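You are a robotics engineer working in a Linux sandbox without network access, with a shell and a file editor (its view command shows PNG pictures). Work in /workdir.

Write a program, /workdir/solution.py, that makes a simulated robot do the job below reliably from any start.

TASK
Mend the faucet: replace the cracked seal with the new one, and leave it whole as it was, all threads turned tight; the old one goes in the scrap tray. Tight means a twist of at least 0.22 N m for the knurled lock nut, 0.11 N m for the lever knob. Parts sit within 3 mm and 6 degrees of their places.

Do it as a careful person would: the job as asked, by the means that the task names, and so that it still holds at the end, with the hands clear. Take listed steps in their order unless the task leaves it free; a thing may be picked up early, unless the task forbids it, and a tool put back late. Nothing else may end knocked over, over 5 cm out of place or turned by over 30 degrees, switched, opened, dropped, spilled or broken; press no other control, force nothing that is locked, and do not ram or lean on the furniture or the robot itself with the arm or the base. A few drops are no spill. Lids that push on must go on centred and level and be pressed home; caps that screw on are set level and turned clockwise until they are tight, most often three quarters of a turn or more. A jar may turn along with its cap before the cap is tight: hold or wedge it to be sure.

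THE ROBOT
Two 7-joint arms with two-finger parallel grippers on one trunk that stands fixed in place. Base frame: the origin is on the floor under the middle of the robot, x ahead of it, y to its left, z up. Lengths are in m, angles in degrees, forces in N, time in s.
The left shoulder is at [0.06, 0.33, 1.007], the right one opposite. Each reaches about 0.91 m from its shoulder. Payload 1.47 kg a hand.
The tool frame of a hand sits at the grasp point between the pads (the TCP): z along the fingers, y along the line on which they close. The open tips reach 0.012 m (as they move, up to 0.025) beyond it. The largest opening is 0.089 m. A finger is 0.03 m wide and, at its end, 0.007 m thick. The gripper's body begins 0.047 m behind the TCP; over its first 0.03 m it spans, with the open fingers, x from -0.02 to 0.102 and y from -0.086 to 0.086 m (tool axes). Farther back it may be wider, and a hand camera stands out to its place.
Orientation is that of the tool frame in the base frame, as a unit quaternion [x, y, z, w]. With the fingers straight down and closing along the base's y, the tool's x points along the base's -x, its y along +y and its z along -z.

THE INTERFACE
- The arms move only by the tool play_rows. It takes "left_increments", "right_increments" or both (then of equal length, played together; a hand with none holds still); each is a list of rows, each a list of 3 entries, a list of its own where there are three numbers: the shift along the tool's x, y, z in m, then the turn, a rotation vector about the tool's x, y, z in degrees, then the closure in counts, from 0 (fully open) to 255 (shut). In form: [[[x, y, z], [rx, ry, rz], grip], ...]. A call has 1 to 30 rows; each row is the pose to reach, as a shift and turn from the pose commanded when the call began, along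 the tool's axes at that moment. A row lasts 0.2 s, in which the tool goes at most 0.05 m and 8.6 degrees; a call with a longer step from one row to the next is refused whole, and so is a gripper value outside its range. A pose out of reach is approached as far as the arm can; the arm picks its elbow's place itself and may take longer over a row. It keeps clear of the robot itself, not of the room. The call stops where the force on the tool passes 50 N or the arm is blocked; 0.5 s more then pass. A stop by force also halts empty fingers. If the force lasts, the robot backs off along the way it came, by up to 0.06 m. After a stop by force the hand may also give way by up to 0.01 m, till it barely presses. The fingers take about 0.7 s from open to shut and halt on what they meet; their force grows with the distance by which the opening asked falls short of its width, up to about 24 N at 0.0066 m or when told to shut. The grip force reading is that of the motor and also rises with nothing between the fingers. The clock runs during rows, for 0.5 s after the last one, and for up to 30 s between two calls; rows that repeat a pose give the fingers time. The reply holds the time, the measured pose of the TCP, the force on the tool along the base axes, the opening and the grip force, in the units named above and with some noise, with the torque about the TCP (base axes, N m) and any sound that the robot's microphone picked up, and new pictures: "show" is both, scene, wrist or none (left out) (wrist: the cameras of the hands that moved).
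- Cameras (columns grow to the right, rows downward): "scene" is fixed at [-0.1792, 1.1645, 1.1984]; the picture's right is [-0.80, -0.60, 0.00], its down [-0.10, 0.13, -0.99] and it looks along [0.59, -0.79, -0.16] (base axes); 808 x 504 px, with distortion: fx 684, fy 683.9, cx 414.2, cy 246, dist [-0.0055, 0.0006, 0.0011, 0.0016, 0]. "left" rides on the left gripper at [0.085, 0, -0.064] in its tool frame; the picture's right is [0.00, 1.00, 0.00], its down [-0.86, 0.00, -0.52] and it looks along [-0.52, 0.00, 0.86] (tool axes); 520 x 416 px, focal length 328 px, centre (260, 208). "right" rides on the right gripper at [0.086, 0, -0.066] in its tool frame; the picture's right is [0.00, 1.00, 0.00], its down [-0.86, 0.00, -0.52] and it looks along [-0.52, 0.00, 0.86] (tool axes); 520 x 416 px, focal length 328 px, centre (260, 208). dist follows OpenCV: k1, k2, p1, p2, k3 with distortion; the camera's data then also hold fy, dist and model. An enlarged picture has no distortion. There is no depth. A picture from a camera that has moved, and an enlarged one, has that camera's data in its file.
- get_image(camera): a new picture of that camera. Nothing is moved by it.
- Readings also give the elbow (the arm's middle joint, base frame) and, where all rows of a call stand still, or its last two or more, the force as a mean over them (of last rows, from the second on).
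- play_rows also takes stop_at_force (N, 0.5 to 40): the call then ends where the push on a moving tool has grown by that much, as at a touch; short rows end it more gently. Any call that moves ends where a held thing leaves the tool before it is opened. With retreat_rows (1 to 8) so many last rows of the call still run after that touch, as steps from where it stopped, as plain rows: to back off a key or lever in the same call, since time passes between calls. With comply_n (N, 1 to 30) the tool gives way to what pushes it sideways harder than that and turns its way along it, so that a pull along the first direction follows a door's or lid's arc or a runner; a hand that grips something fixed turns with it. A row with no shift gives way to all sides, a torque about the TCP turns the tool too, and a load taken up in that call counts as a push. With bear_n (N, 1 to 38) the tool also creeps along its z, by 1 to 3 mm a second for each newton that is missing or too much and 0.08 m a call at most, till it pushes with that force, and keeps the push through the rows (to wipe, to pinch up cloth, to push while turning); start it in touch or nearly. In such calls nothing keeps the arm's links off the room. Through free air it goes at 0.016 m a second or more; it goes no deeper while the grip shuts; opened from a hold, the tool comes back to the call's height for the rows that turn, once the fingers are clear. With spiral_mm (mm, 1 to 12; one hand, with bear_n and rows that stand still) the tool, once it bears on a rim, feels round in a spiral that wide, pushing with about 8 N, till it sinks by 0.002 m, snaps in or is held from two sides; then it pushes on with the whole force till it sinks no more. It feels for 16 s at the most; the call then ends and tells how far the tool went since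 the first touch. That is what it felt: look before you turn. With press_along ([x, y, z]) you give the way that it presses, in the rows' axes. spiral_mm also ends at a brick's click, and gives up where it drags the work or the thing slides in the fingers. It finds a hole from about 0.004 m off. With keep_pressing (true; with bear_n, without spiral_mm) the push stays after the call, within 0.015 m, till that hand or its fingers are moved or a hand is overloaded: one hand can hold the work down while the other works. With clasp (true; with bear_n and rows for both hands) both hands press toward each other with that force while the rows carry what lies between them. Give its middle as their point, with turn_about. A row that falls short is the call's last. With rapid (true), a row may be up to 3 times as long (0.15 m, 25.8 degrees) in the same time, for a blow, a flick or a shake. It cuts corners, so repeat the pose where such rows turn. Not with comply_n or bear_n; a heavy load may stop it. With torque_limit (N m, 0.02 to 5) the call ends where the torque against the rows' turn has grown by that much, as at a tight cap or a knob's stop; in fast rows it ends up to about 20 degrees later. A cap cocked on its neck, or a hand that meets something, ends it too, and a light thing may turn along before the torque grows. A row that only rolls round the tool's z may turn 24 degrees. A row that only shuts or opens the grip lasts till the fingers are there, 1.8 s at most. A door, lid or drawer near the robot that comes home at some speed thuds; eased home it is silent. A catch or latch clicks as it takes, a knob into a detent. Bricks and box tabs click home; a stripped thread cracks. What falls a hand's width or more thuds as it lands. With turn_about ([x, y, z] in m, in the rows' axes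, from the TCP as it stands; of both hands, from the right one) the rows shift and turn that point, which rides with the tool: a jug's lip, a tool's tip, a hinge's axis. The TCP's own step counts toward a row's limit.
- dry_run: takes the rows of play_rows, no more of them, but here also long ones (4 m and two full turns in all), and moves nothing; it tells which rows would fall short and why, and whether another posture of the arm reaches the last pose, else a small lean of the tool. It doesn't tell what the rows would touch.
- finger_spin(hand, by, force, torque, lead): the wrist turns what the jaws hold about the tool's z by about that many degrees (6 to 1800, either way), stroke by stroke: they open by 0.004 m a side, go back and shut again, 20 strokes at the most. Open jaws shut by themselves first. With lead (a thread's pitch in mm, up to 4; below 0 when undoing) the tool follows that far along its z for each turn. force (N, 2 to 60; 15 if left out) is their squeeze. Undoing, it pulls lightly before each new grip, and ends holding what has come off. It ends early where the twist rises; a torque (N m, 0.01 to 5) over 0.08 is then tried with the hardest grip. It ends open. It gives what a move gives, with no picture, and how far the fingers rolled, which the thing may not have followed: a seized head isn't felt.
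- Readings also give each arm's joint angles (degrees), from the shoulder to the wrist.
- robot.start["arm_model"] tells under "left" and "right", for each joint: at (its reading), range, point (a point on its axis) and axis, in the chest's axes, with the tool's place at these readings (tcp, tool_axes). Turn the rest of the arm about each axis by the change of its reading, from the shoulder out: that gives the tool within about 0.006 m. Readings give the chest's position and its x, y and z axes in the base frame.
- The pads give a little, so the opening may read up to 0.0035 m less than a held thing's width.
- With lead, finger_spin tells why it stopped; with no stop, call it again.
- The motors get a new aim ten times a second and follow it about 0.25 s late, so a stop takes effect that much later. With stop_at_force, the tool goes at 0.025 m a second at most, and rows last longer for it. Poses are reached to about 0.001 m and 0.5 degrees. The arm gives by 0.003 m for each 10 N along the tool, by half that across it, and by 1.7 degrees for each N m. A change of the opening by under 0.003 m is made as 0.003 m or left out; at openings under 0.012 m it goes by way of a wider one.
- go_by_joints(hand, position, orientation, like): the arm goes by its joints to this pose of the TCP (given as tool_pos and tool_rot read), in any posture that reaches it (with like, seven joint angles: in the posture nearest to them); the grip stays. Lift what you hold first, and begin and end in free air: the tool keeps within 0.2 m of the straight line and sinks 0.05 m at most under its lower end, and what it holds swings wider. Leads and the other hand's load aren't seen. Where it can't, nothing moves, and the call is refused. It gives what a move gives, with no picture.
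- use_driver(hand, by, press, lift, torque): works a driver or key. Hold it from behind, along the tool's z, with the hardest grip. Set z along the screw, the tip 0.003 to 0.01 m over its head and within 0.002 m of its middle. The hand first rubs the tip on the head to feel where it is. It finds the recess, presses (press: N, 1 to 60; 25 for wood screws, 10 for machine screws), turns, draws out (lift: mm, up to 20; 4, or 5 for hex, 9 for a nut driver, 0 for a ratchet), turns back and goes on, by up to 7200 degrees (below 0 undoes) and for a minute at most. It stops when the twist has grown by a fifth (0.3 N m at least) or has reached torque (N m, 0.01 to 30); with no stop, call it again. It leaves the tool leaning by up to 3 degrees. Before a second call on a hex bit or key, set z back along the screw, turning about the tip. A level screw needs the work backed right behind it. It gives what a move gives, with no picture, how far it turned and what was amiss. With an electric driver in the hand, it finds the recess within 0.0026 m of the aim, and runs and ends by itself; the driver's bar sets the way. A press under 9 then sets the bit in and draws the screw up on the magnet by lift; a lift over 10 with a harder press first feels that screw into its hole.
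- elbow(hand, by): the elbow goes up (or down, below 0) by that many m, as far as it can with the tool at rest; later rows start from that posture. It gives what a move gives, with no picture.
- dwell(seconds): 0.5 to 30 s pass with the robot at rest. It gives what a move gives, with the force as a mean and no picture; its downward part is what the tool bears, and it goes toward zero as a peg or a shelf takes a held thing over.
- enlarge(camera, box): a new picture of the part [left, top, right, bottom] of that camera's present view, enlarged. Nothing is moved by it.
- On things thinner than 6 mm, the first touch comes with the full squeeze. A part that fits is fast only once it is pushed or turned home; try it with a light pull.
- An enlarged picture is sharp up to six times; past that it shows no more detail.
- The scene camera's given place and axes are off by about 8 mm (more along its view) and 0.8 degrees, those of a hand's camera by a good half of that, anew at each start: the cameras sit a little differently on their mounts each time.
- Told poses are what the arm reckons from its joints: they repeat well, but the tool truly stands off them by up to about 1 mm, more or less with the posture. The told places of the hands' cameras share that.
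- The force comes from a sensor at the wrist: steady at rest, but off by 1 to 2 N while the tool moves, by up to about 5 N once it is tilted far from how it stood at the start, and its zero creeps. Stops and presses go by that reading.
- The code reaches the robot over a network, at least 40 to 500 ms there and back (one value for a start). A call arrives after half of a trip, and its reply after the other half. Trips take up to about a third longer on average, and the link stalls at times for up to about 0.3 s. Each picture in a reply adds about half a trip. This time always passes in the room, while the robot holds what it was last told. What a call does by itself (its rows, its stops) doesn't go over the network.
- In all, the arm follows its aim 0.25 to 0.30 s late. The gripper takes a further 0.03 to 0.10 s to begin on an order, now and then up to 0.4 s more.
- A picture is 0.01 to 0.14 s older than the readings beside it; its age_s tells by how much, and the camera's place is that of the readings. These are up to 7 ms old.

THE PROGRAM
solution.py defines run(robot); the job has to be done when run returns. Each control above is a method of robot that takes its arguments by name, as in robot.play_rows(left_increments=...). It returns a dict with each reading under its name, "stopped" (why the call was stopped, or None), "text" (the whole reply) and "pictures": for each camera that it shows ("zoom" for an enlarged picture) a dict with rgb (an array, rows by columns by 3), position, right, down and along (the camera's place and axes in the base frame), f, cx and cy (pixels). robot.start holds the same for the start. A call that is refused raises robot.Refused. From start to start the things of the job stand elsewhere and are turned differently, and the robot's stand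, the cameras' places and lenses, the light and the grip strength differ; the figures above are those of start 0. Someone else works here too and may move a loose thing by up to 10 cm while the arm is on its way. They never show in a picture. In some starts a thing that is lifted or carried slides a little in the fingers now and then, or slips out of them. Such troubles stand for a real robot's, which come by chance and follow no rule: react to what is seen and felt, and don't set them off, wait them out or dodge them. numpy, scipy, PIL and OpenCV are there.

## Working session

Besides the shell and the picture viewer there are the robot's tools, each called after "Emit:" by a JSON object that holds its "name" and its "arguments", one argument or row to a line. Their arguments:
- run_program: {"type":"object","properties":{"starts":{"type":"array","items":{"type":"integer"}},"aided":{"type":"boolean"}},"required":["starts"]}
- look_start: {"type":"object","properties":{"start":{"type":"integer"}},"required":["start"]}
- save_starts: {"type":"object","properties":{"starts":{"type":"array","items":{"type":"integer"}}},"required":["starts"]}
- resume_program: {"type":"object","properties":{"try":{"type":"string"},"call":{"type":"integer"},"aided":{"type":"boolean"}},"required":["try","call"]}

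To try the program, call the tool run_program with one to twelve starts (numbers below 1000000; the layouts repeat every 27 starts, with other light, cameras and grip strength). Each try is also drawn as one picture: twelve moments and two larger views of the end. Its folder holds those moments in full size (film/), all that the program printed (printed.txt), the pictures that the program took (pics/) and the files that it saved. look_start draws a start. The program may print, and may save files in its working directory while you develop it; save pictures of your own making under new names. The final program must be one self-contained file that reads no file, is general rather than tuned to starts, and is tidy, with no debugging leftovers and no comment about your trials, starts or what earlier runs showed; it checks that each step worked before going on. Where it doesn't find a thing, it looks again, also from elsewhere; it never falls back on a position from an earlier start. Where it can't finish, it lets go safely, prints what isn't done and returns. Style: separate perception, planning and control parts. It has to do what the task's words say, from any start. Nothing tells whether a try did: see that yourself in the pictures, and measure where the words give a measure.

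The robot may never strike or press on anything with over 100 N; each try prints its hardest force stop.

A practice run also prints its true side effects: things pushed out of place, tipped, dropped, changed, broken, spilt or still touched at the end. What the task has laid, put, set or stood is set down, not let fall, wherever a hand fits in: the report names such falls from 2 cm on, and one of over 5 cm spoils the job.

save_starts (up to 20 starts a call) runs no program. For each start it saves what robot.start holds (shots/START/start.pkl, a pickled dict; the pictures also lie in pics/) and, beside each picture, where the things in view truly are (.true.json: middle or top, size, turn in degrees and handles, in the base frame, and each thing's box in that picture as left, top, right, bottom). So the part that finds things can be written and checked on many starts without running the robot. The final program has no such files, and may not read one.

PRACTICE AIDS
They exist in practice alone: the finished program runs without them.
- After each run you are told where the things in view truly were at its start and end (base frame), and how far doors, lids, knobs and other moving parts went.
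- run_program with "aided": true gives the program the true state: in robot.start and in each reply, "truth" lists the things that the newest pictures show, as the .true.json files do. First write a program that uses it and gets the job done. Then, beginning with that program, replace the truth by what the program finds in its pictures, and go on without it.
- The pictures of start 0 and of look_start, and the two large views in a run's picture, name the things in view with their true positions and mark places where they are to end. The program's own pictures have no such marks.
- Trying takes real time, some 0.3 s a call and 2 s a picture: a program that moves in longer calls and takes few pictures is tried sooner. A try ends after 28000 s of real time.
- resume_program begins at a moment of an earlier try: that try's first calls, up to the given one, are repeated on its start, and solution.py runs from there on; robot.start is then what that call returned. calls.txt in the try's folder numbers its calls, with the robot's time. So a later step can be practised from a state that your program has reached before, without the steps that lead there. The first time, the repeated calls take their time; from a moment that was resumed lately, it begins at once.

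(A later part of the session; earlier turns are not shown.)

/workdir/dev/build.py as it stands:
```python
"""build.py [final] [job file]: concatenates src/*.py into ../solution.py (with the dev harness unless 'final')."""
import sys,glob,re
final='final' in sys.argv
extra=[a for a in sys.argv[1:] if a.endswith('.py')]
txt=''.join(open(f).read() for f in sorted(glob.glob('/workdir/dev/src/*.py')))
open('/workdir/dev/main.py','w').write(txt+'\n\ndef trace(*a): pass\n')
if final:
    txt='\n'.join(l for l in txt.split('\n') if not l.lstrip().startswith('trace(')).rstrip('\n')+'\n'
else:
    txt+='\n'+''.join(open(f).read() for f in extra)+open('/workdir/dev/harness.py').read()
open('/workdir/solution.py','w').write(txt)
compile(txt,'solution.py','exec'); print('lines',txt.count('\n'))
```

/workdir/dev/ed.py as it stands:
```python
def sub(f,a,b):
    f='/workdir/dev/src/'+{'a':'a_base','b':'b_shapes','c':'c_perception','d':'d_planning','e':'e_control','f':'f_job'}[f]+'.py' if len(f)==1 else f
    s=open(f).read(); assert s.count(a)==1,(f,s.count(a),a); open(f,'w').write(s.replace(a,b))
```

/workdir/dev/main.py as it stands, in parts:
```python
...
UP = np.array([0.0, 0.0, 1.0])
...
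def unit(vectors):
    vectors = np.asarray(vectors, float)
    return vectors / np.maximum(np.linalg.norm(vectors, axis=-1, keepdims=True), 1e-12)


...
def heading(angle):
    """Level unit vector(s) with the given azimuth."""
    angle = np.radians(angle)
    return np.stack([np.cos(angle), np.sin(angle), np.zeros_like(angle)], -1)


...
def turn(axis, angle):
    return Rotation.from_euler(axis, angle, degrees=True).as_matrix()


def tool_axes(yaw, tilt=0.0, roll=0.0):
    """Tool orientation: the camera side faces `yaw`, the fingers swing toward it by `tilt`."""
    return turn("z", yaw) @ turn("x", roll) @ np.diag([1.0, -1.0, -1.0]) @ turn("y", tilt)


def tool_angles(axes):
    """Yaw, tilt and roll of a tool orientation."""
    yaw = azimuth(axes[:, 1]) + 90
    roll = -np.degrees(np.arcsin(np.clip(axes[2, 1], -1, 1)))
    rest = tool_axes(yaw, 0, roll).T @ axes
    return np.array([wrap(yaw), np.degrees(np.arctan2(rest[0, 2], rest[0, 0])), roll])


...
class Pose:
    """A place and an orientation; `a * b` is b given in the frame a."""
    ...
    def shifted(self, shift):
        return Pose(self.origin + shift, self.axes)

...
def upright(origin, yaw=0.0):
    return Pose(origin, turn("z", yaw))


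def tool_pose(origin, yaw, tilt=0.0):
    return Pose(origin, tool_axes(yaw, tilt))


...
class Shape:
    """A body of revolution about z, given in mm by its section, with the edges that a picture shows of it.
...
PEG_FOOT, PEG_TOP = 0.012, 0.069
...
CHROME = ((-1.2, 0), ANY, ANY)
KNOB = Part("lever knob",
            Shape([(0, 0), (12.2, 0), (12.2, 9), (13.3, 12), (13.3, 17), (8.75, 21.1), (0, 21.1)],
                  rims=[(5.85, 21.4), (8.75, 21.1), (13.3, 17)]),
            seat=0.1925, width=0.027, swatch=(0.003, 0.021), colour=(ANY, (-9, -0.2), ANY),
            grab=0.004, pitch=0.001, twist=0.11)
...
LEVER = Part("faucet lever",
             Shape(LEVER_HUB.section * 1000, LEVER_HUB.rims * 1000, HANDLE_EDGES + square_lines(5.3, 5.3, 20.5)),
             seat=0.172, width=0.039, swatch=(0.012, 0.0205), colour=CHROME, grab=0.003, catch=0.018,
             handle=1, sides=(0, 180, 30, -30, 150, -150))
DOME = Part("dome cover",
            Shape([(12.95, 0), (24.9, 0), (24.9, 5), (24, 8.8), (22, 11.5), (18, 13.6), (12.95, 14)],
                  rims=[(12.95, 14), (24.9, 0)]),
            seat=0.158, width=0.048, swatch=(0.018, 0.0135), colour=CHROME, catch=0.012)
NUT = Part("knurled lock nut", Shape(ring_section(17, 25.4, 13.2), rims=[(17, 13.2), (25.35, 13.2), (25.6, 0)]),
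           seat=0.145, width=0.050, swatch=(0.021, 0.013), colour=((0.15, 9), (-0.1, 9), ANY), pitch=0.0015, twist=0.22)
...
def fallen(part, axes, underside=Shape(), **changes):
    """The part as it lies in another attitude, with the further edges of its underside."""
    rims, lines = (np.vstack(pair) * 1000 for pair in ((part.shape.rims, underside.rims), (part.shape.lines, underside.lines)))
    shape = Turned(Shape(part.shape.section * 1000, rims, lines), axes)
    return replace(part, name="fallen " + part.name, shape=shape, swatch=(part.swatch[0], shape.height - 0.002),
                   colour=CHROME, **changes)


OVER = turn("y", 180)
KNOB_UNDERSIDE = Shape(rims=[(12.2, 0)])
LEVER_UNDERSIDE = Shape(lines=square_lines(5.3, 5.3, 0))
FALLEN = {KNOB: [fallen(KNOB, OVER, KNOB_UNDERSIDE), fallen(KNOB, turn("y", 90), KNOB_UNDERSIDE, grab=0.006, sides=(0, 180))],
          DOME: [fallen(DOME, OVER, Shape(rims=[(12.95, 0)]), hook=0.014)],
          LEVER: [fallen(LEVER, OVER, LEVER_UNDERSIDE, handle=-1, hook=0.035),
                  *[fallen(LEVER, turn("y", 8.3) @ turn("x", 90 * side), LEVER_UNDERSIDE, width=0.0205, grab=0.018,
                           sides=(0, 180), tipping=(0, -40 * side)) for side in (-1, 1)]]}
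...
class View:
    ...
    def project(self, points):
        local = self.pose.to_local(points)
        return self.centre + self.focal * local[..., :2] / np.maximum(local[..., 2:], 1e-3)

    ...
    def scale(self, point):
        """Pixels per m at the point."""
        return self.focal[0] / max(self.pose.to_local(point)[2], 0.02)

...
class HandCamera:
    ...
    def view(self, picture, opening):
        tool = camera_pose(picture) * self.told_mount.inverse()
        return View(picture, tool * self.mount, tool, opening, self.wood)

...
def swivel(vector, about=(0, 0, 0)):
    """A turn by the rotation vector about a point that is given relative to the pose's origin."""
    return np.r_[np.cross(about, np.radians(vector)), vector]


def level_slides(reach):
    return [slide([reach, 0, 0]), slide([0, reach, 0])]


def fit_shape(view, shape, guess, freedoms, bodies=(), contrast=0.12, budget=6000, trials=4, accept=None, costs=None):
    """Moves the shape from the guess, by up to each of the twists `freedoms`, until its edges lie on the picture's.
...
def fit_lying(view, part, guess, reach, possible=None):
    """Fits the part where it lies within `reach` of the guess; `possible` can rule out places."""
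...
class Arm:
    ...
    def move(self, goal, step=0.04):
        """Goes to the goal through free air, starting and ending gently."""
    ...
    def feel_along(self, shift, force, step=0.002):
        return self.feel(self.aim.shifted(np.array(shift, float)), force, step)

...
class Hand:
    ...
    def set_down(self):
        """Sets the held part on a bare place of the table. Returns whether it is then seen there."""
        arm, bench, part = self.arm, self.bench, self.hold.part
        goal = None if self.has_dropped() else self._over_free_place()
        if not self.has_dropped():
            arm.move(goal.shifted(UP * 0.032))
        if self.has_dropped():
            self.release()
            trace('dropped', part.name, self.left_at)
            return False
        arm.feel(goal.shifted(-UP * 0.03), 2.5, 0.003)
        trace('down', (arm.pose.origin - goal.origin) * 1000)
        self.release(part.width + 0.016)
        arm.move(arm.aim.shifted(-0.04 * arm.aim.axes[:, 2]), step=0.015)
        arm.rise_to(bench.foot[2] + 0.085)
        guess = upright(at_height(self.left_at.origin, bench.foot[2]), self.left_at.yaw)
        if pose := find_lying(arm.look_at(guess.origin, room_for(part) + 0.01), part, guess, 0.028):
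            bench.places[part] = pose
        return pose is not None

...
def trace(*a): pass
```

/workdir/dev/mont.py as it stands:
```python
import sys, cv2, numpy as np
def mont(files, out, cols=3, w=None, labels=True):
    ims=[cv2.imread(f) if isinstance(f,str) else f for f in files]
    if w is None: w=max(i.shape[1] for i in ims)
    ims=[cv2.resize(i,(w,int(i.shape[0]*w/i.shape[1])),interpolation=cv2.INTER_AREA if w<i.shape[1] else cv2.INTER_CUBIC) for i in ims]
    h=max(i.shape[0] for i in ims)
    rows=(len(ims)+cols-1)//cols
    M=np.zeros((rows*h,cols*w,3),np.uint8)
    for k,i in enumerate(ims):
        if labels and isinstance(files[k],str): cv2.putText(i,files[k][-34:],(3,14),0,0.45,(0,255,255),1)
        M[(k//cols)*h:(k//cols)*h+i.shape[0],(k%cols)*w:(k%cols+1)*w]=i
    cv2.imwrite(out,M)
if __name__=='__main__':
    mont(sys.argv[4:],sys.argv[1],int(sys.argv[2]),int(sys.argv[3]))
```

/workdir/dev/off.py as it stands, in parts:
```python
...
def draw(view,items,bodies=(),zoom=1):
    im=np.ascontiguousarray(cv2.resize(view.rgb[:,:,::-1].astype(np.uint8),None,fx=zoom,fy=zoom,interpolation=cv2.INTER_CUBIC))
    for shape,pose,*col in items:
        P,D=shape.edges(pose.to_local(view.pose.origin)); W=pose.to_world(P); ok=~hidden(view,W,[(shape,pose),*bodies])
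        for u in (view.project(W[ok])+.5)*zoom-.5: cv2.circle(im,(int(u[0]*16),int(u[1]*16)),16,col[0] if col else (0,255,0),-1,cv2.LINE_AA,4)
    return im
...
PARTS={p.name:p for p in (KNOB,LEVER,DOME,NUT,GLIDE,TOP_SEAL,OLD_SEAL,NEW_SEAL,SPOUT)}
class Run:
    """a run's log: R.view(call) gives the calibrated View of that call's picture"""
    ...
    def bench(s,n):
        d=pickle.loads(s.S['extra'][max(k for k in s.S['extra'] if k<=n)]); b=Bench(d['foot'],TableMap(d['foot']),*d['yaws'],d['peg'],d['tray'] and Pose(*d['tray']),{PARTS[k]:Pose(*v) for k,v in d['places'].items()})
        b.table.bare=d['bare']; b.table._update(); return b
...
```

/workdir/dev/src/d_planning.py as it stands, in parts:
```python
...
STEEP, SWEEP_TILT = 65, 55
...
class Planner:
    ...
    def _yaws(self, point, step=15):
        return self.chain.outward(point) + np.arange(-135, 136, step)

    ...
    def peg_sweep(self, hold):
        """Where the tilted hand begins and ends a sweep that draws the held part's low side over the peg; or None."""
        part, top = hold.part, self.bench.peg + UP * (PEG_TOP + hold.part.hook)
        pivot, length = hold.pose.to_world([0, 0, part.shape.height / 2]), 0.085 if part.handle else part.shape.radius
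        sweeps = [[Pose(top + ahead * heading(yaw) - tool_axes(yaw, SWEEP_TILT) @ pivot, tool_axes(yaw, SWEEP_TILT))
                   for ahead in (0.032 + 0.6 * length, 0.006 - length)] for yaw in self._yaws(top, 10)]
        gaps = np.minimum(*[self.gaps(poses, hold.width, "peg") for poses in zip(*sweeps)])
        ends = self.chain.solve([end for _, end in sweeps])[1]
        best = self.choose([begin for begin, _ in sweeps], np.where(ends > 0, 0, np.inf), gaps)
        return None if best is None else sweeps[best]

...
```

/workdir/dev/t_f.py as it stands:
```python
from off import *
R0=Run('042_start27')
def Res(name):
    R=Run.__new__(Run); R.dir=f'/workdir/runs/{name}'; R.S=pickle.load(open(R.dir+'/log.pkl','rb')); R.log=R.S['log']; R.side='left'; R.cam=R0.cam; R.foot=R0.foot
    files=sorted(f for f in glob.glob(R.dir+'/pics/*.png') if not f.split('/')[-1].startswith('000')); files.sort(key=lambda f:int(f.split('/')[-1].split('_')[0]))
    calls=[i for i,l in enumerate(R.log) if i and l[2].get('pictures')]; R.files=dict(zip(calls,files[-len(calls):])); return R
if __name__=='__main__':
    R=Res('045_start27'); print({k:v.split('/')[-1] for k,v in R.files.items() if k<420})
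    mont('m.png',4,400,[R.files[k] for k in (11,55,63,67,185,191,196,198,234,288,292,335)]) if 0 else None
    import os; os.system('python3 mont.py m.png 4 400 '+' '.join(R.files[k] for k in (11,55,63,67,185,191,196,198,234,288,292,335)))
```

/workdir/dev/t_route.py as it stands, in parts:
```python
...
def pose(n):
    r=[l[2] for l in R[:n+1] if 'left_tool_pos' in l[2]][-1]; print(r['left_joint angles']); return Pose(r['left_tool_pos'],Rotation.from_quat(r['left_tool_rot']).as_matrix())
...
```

```bash
cd /workdir/dev; cat > e1.py <<'EOF'
from ed import sub
sub('b','''KNOB_UNDERSIDE = Shape(rims=[(12.2, 0)])''','''KNOB_UNDERSIDE = Shape(rims=[(12.2, 0), (12.2, 9), (13.3, 12)])''')
sub('b','turn("y", 90), KNOB_UNDERSIDE','turn("y", 83), KNOB_UNDERSIDE')
sub('b','''          DOME: [fallen(DOME, OVER, Shape(rims=[(12.95, 0)]), hook=0.014)],
''','''          DOME: [fallen(DOME, OVER, Shape(rims=[(14.2, 0), (12.9, 1.6)]), hook=0.011)],
          NUT: [fallen(NUT, OVER, Shape(rims=[(18.2, 0), (17, 1.4)]), hook=0.011)],
''')
sub('b','colour=CHROME, **changes)','colour=CHROME if part is KNOB else part.colour, **changes)')
sub('d','''        part, top = hold.part, self.bench.peg + UP * (PEG_TOP + hold.part.hook)
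''','''        part, top = hold.part, self.bench.peg + UP * (PEG_TOP + hold.part.hook)
''')
sub('d','''        sweeps = [[Pose(top + ahead * heading(yaw) - tool_axes(yaw, SWEEP_TILT) @ pivot, tool_axes(yaw, SWEEP_TILT))
                   for ahead in (0.032 + 0.6 * length, 0.006 - length)] for yaw in self._yaws(top, 10)]
''','''        sweeps = [[upright(top, yaw) * tool_pose(point, 0, SWEEP_TILT) * Pose(-pivot)
                   for point in ([0.032 + 0.6 * length, 0, 0.004], [0.006 - length, 0, -0.004])] for yaw in self._yaws(top, 10)]
''')
sub('f','''        arm.move(arm.aim.shifted(-0.04 * arm.aim.axes[:, 2]), step=0.015)
''','''        if abs(tool_angles(arm.aim.axes)[2]) > 10:
            arm.feel_along(-0.04 * arm.aim.axes[:, 2], 10, 0.004)
''')
EOF
python3 e1.py; python3 build.py >/dev/null; cat > t_h.py <<'EOF'
from t_f import *
import time
R=Res('045_start27'); z=R.foot[2]
def ev(R,n,part,xy,tag):
    v=R.view(n); t=time.time(); fits=[fit_lying(v,f,Pose([*xy,R.foot[2]]),.018) for f in (part,*FALLEN[part])]
    ang=np.degrees(np.arccos(unit(v.pose.origin-[*xy,z])[2]))
    b=max(fits,key=lambda f:f.score)
    print(f'{tag:12s} {R.dir[-9:]} {n:4d} slant {ang:3.0f} px/mm {v.scale(np.array([*xy,z]))/1000:.1f}',[round(f.score,2) for f in fits],b.pose.origin[:2].round(3),round(b.pose.yaw),f'{time.time()-t:.1f}s'); return v,fits
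if __name__=='__main__':
  for n in (55,63,67,70): ev(R,n,DOME,(.553,-.008),'dome over')
  for n in (278,288,292,335): ev(R,n,NUT,(.52,.288),'nut over')
  for n in (402,407,588): ev(R,n,NUT,(.503,.269),'nut over')
  for n in (185,191,196): ev(R,n,KNOB,(.533,.252),'knob side')
  for n in (288,292): ev(R,n,KNOB,(.549,.233),'knob side')
  for n in (199,206,210): ev(R,n,LEVER,(.468,.068),'lever over'); 
  for n in (199,206): ev(R,n,KNOB,(.468,.068),'lever as knob'); 
  for name in ('042_start8','042_start11','042_start39','042_start28','042_start30','042_start32'):
    Q=Run(name)
    for l in open(Q.dir+'/trace.txt'):
        m=re.match(r'\[(\d+) \d+s\] lying (.*?) <\[(.*?)\] yaw',l)
        if m and PARTS[m[2]] in FALLEN and 'zoom' in Q.files[int(m[1])] and (name in('042_start8','042_start11') or int(m[1])>480): ev(Q,int(m[1]),PARTS[m[2]],np.array(m[3].split(),float)[:2],m[2][-10:])
EOF
python3 t_h.py
```

```text
dome over    5_start27   55 slant  20 px/mm 3.4 [0.45, 0.67] [ 0.552 -0.007] 0 0.3s
dome over    5_start27   63 slant  15 px/mm 2.7 [0.45, 0.6] [ 0.553 -0.007] 0 0.2s
dome over    5_start27   67 slant   0 px/mm 2.8 [0.63, 0.64] [ 0.553 -0.007] 0 0.2s
dome over    5_start27   70 slant   0 px/mm 3.5 [0.66, 0.65] [ 0.553 -0.007] 0 0.3s
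nut over     5_start27  278 slant  14 px/mm 3.6 [0.5, 0.56] [0.519 0.289] 0 0.4s
nut over     5_start27  288 slant  18 px/mm 2.7 [0.59, 0.62] [0.519 0.289] 0 0.3s
nut over     5_start27  292 slant   3 px/mm 2.8 [0.46, 0.5] [0.519 0.289] 0 0.3s
nut over     5_start27  335 slant  31 px/mm 4.1 [0.5, 0.61] [0.52  0.289] 0 0.4s
nut over     5_start27  402 slant  30 px/mm 3.5 [0.5, 0.56] [0.503 0.27 ] 0 0.4s
nut over     5_start27  407 slant  31 px/mm 4.1 [0.47, 0.54] [0.503 0.269] 0 0.4s
nut over     5_start27  588 slant  30 px/mm 3.5 [0.5, 0.56] [0.502 0.269] 0 0.4s
knob side    5_start27  185 slant  19 px/mm 3.4 [0.0, 0.32, 0.31] [0.534 0.252] 0 1.8s
knob side    5_start27  191 slant  16 px/mm 2.7 [0.0, 0.22, 0.23] [0.531 0.252] -135 1.6s
knob side    5_start27  196 slant   1 px/mm 2.8 [0.0, 0.26, 0.24] [0.534 0.253] 0 1.6s
knob side    5_start27  288 slant   9 px/mm 2.7 [0.0, 0.23, 0.23] [0.548 0.233] 0 1.6s
knob side    5_start27  292 slant   9 px/mm 2.8 [0.0, 0.24, 0.22] [0.551 0.231] 0 1.6s
lever over   5_start27  199 slant  30 px/mm 3.0 [0.49, 0.59, 0.3, 0.35] [0.467 0.07 ] -78 5.2s
lever over   5_start27  206 slant  31 px/mm 4.0 [0.39, 0.57, 0.21, 0.21] [0.468 0.07 ] -77 6.1s
lever over   5_start27  210 slant  32 px/mm 4.0 [0.34, 0.5, 0.18, 0.18] [0.467 0.07 ] -79 6.0s
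lever as knob 5_start27  199 slant  30 px/mm 3.0 [0.14, 0.22, 0.15] [0.473 0.064] 0 1.2s
lever as knob 5_start27  206 slant  31 px/mm 4.0 [0.0, 0.19, 0.16] [0.464 0.063] 0 1.9s
lever knob   42_start8  138 slant  29 px/mm 3.5 [0.45, 0.21, 0.18] [0.517 0.151] 0 1.7s
ucet lever   42_start8  161 slant  28 px/mm 2.4 [0.54, 0.42, 0.26, 0.28] [0.678 0.406] 8 6.6s
dome cover   42_start8  187 slant   1 px/mm 4.1 [0.72, 0.45] [0.519 0.25 ] 0 0.2s
d lock nut   42_start8  290 slant  29 px/mm 3.5 [0.62, 0.44] [0.582 0.439] 0 0.3s
d lock nut   42_start8  586 slant  28 px/mm 4.1 [0.58, 0.38] [0.582 0.439] 0 0.4s
dome cover   42_start8  641 slant  28 px/mm 4.1 [0.62, 0.36] [0.519 0.25 ] 0 0.3s
dome cover   42_start8  665 slant   1 px/mm 4.2 [0.72, 0.47] [0.52  0.247] 0 0.2s
dome cover   42_start8  670 slant  28 px/mm 4.1 [0.62, 0.37] [0.52  0.248] 0 0.2s
ucet lever   42_start8  699 slant  28 px/mm 2.7 [0.55, 0.44, 0.24, 0.28] [0.678 0.407] 8 6.7s
lever knob   42_start8  730 slant  28 px/mm 4.1 [0.46, 0.21, 0.19] [0.517 0.151] 0 1.6s
lever knob   2_start11  136 slant  29 px/mm 3.5 [0.54, 0.19, 0.0] [0.519 0.186] 0 1.7s
ucet lever   2_start11  161 slant  19 px/mm 2.6 [0.47, 0.61, 0.27, 0.22] [0.773 0.247] 114 6.7s
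dome cover   2_start11  183 slant  29 px/mm 3.4 [0.54, 0.35] [0.678 0.459] 0 0.2s
d lock nut   2_start11  287 slant  29 px/mm 3.5 [0.67, 0.45] [0.503 0.283] 0 0.4s
d lock nut   2_start11  563 slant  29 px/mm 4.0 [0.64, 0.4] [0.503 0.283] 0 0.4s
dome cover   2_start11  617 slant  30 px/mm 4.0 [0.58, 0.33] [0.679 0.459] 0 0.2s
d lock nut   2_start39  554 slant  29 px/mm 4.1 [0.65, 0.42] [0.581 0.39 ] 0 0.4s
dome cover   2_start39  607 slant  29 px/mm 4.0 [0.61, 0.35] [0.518 0.197] 0 0.3s
ucet lever   2_start39  636 slant  29 px/mm 2.7 [0.53, 0.4, 0.24, 0.27] [0.677 0.357] 3 6.4s
ucet lever   2_start39  660 slant   7 px/mm 2.7 [0.58, 0.57, 0.23, 0.28] [0.663 0.318] 48 7.0s
ucet lever   2_start39  665 slant  29 px/mm 2.7 [0.57, 0.43, 0.26, 0.27] [0.663 0.318] 48 6.6s
ucet lever   2_start39  677 slant  29 px/mm 2.7 [0.56, 0.43, 0.24, 0.3] [0.663 0.319] 48 6.5s
ucet lever   2_start39  690 slant  29 px/mm 2.7 [0.57, 0.42, 0.25, 0.28] [0.663 0.318] 48 6.6s
ucet lever   2_start39  702 slant  29 px/mm 2.7 [0.56, 0.43, 0.25, 0.28] [0.663 0.318] 48 7.1s
ucet lever   2_start39  714 slant  29 px/mm 2.7 [0.56, 0.42, 0.23, 0.27] [0.663 0.318] 48 6.8s
ucet lever   2_start39  725 slant  29 px/mm 2.7 [0.56, 0.43, 0.25, 0.28] [0.663 0.318] 48 6.6s
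ucet lever   2_start39  741 slant   9 px/mm 2.7 [0.63, 0.41, 0.31, 0.37] [0.663 0.318] 48 6.2s
ucet lever   2_start39  761 slant   9 px/mm 2.4 [0.58, 0.47, 0.32, 0.31] [0.517 0.198] -136 5.8s
d lock nut   2_start28  524 slant  31 px/mm 4.1 [0.6, 0.41] [0.678 0.409] 0 0.4s
dome cover   2_start28  580 slant  31 px/mm 4.1 [0.6, 0.35] [0.517 0.249] 0 0.3s
ucet lever   2_start28  610 slant  30 px/mm 2.7 [0.53, 0.3, 0.27, 0.24] [0.502 0.056] -47 6.6s
lever knob   2_start28  640 slant  30 px/mm 4.0 [0.47, 0.2, 0.16] [0.518 0.153] 0 1.6s
d lock nut   2_start30  564 slant  29 px/mm 4.0 [0.66, 0.44] [0.637 0.387] 0 0.4s
dome cover   2_start30  619 slant  29 px/mm 4.1 [0.68, 0.41] [0.716 0.324] 0 0.3s
ucet lever   2_start30  671 slant  29 px/mm 2.7 [0.56, 0.43, 0.28, 0.29] [0.46  0.068] -79 6.3s
lever knob   2_start30  723 slant  28 px/mm 4.0 [0.45, 0.22, 0.15] [ 0.541 -0.013] 0 1.6s
d lock nut   2_start32  516 slant  29 px/mm 4.1 [0.63, 0.44] [0.676 0.358] 0 0.4s
dome cover   2_start32  569 slant  29 px/mm 4.1 [0.66, 0.35] [ 0.501 -0.059] 0 0.3s
ucet lever   2_start32  598 slant  29 px/mm 2.7 [0.51, 0.39, 0.25, 0.25] [ 0.598 -0.042] -20 6.7s
lever knob   2_start32  627 slant  29 px/mm 4.1 [0.41, 0.21, 0.17] [0.518 0.038] 0 1.7s
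```

```bash
cd /workdir/dev; cat > t_i.py <<'EOF'
from t_h import *
S=FALLEN[KNOB][1]; ims=[]
for n,xy,yaw in ((185,(.5325,.251),-129),(191,(.5325,.251),-129),(196,(.5325,.251),-129),(288,(.549,.233),-115),(292,(.549,.233),-115),(335,(.549,.233),-115)):
    v=R.view(n); f=fit_shape(v,S.shape,upright([*xy,z],yaw),[*level_slides(.003),swivel(UP*15)]); print(n,f.pose.origin,f.pose.yaw,f.score)
    c=v.project(f.pose.origin+UP*.013); im=draw(v,[(S.shape,f.pose)],zoom=3); x,y=(c*3).astype(int); im=cv2.copyMakeBorder(im,250,250,250,250,0); ims.append(im[y:y+500,x:x+500])
cv2.imwrite('m.png',np.vstack([np.hstack(ims[:3]),np.hstack(ims[3:])]))
EOF
python3 t_i.py
```

```text
185 [0.5319 0.251  0.7407] -135.91779253410886 0.30677469482818054
191 [0.5328 0.2495 0.7407] -137.1496754517089 0.24124405556274228
196 [0.531  0.2517 0.7407] -135.5145992485394 0.24744852740369994
288 [0.548  0.2333 0.7407] -116.87499999999999 0.24514954440750877
292 [0.5478 0.2332 0.7407] -116.15868707388975 0.22020317022131025
335 [0.5502 0.2328 0.7407] -114.60141746176987 0.2821914983513861
```

View /workdir/dev/m.png

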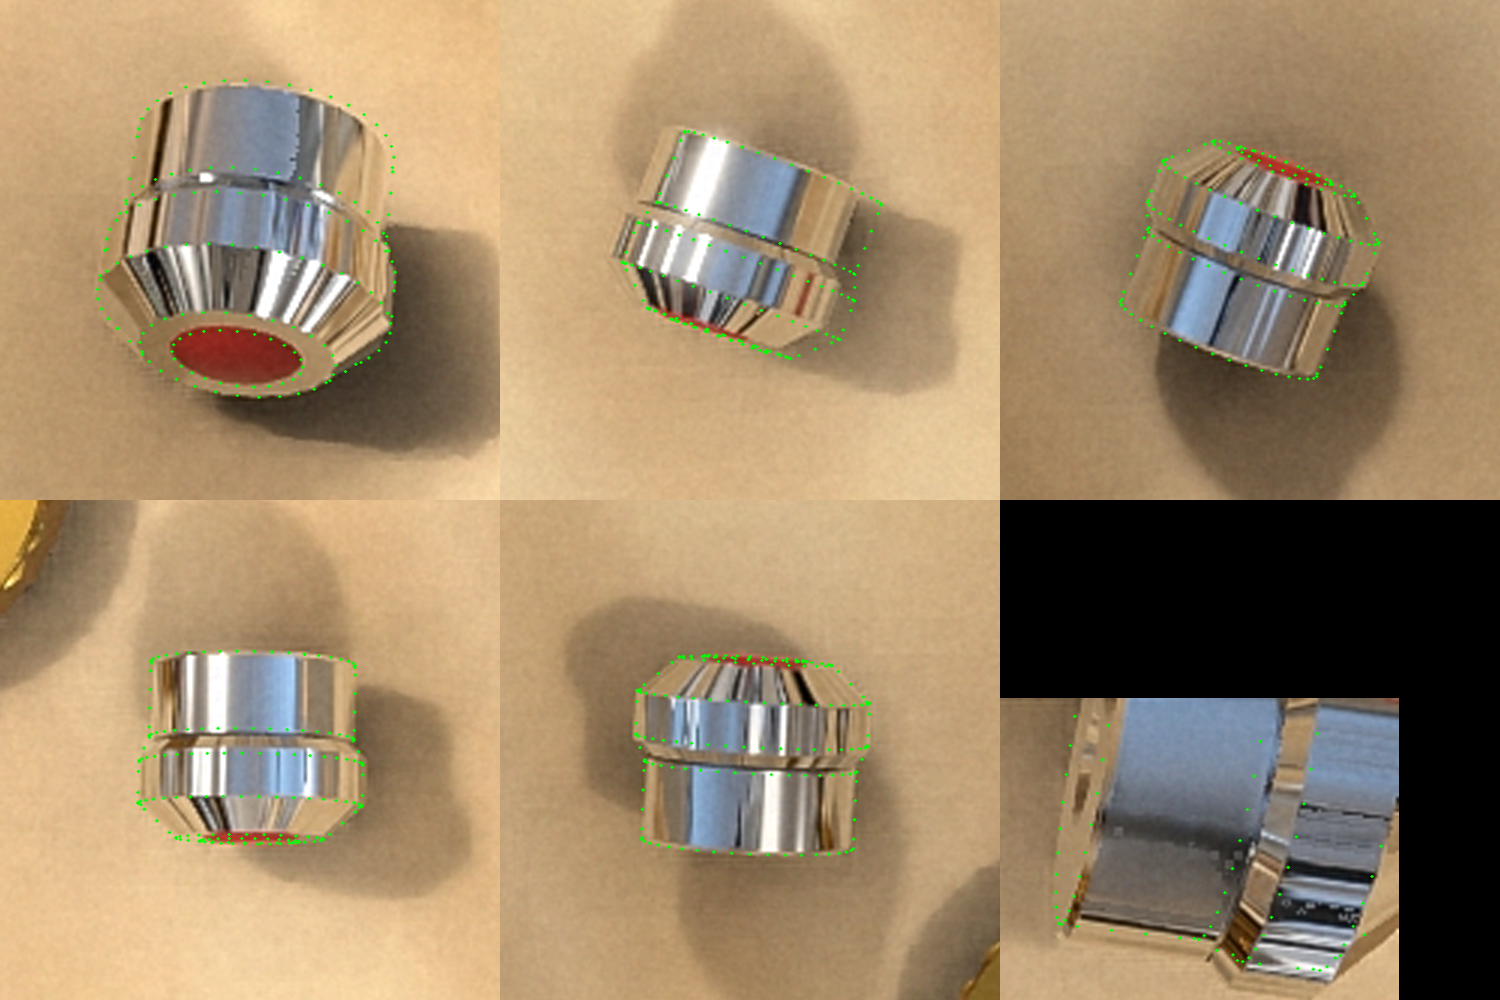

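```bash
cd /workdir/dev; cat > t_j.py <<'EOF'
from t_h import *
def stripes(bands,step=20): return [[r*heading(a)+UP*h for r,h in band] for band in bands for a in range(0,360,step)]
def side(bands,rims,step=20): return fallen(KNOB,turn('y',83),Shape(rims=rims,lines=stripes(bands,step)),grab=.006,sides=(0,180))
N,H,C=((12.2,1),(12.2,8)),((13.3,12),(13.3,16.5)),((13,17.3),(9,20.9))
r3=[(12.2,0),(12.2,9),(13.3,11.3)]
forms=[FALLEN[KNOB][0],fallen(KNOB,OVER,Shape(rims=[(12.2,0)])),side([N,H,C],r3),side([H,C],r3),side([H,C],r3,12),side([N,H,C],r3,12)]
Q=Run('042_start8')
for RR,n,xy in ((R,185,(.5325,.251)),(R,191,(.5325,.251)),(R,196,(.5325,.251)),(R,288,(.549,.233)),(R,292,(.549,.233)),(R,199,(.468,.068)),(R,206,(.468,.068)),(Q,138,(.517,.151)),(Q,730,(.517,.151)),(Q,641,(.519,.25)),(Q,699,(.678,.406))):
    v=RR.view(n); fits=[fit_lying(v,f,Pose([xy[0]+.004,xy[1]-.003,z]),.018) for f in forms]
    print(n,[(round(f.score,2),*((f.pose.origin[:2]-xy)*1000).round().astype(int),round(f.pose.yaw)) for f in fits])
EOF
python3 t_j.py
```

```text
185 [(0.32, 1, 1, 0), (0.32, 1, 2, 0), (0.37, -1, 0, -135), (0.37, -1, 0, -135), (0.39, -1, 0, -135), (0.38, -1, 0, -135)]
191 [(0.22, 3, -4, 0), (0.24, 1, -2, 0), (0.36, -1, 1, -135), (0.33, -2, 1, -136), (0.34, -2, 1, -135), (0.37, -2, 1, -136)]
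196 [(0.26, 1, 2, 0), (0.28, -1, 1, 0), (0.28, 0, -1, -137), (0.27, 0, -1, -138), (0.31, -2, 1, -135), (0.34, -2, 1, -135)]
288 [(0.23, 1, -1, 0), (0.26, 1, -1, 0), (0.36, -1, 0, -117), (0.34, -1, 0, -117), (0.35, -1, 0, -117), (0.38, -1, 0, -117)]
292 [(0.24, 2, -2, 0), (0.24, 2, -2, 0), (0.34, -1, 0, -117), (0.32, -1, 0, -117), (0.32, -1, 0, -117), (0.36, -1, 0, -117)]
199 [(0.22, 5, -4, 0), (0.26, 4, -4, 0), (0.18, 4, -2, -51), (0.17, 4, -1, -50), (0.18, 4, -2, -50), (0.17, 4, -2, -74)]
206 [(0.18, -1, 8, 0), (0.24, 7, 0, 0), (0.15, -5, -4, -163), (0.17, -5, -4, -168), (0.16, -7, -4, -141), (0.16, -5, -4, -167)]
138 [(0.18, 4, -6, 0), (0.18, 6, -3, 0), (0.16, -3, 1, -15), (0.16, 0, -6, 25), (0.16, -3, 0, -15), (0.13, -3, 0, -15)]
730 [(0.21, 4, -2, 0), (0.18, 6, -3, 0), (0.12, -3, 0, -9), (0.14, -3, 0, -10), (0.15, -3, 1, -27), (0.12, 5, -6, -19)]
641 [(0.31, 2, -1, 0), (0.29, 10, -7, 0), (0.22, -5, 2, 155), (0.18, -5, -7, -170), (0.16, -6, -6, -171), (0.21, 4, 2, 22)]
699 [(0.21, 3, -6, 0), (0.23, 2, -6, 0), (0.19, 5, -6, -81), (0.18, 5, -6, -81), (0.17, -5, -3, -166), (0.19, 6, -5, -78)]
```

```bash
cd /workdir; wc -l dev/src/*.py; ls
```

```text
   126 dev/src/a_base.py
   208 dev/src/b_shapes.py
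   420 dev/src/c_perception.py
   323 dev/src/d_planning.py
   133 dev/src/e_control.py
   959 dev/src/f_job.py
  2169 total
dev
pics
runs
shots
solution.py
start0
```

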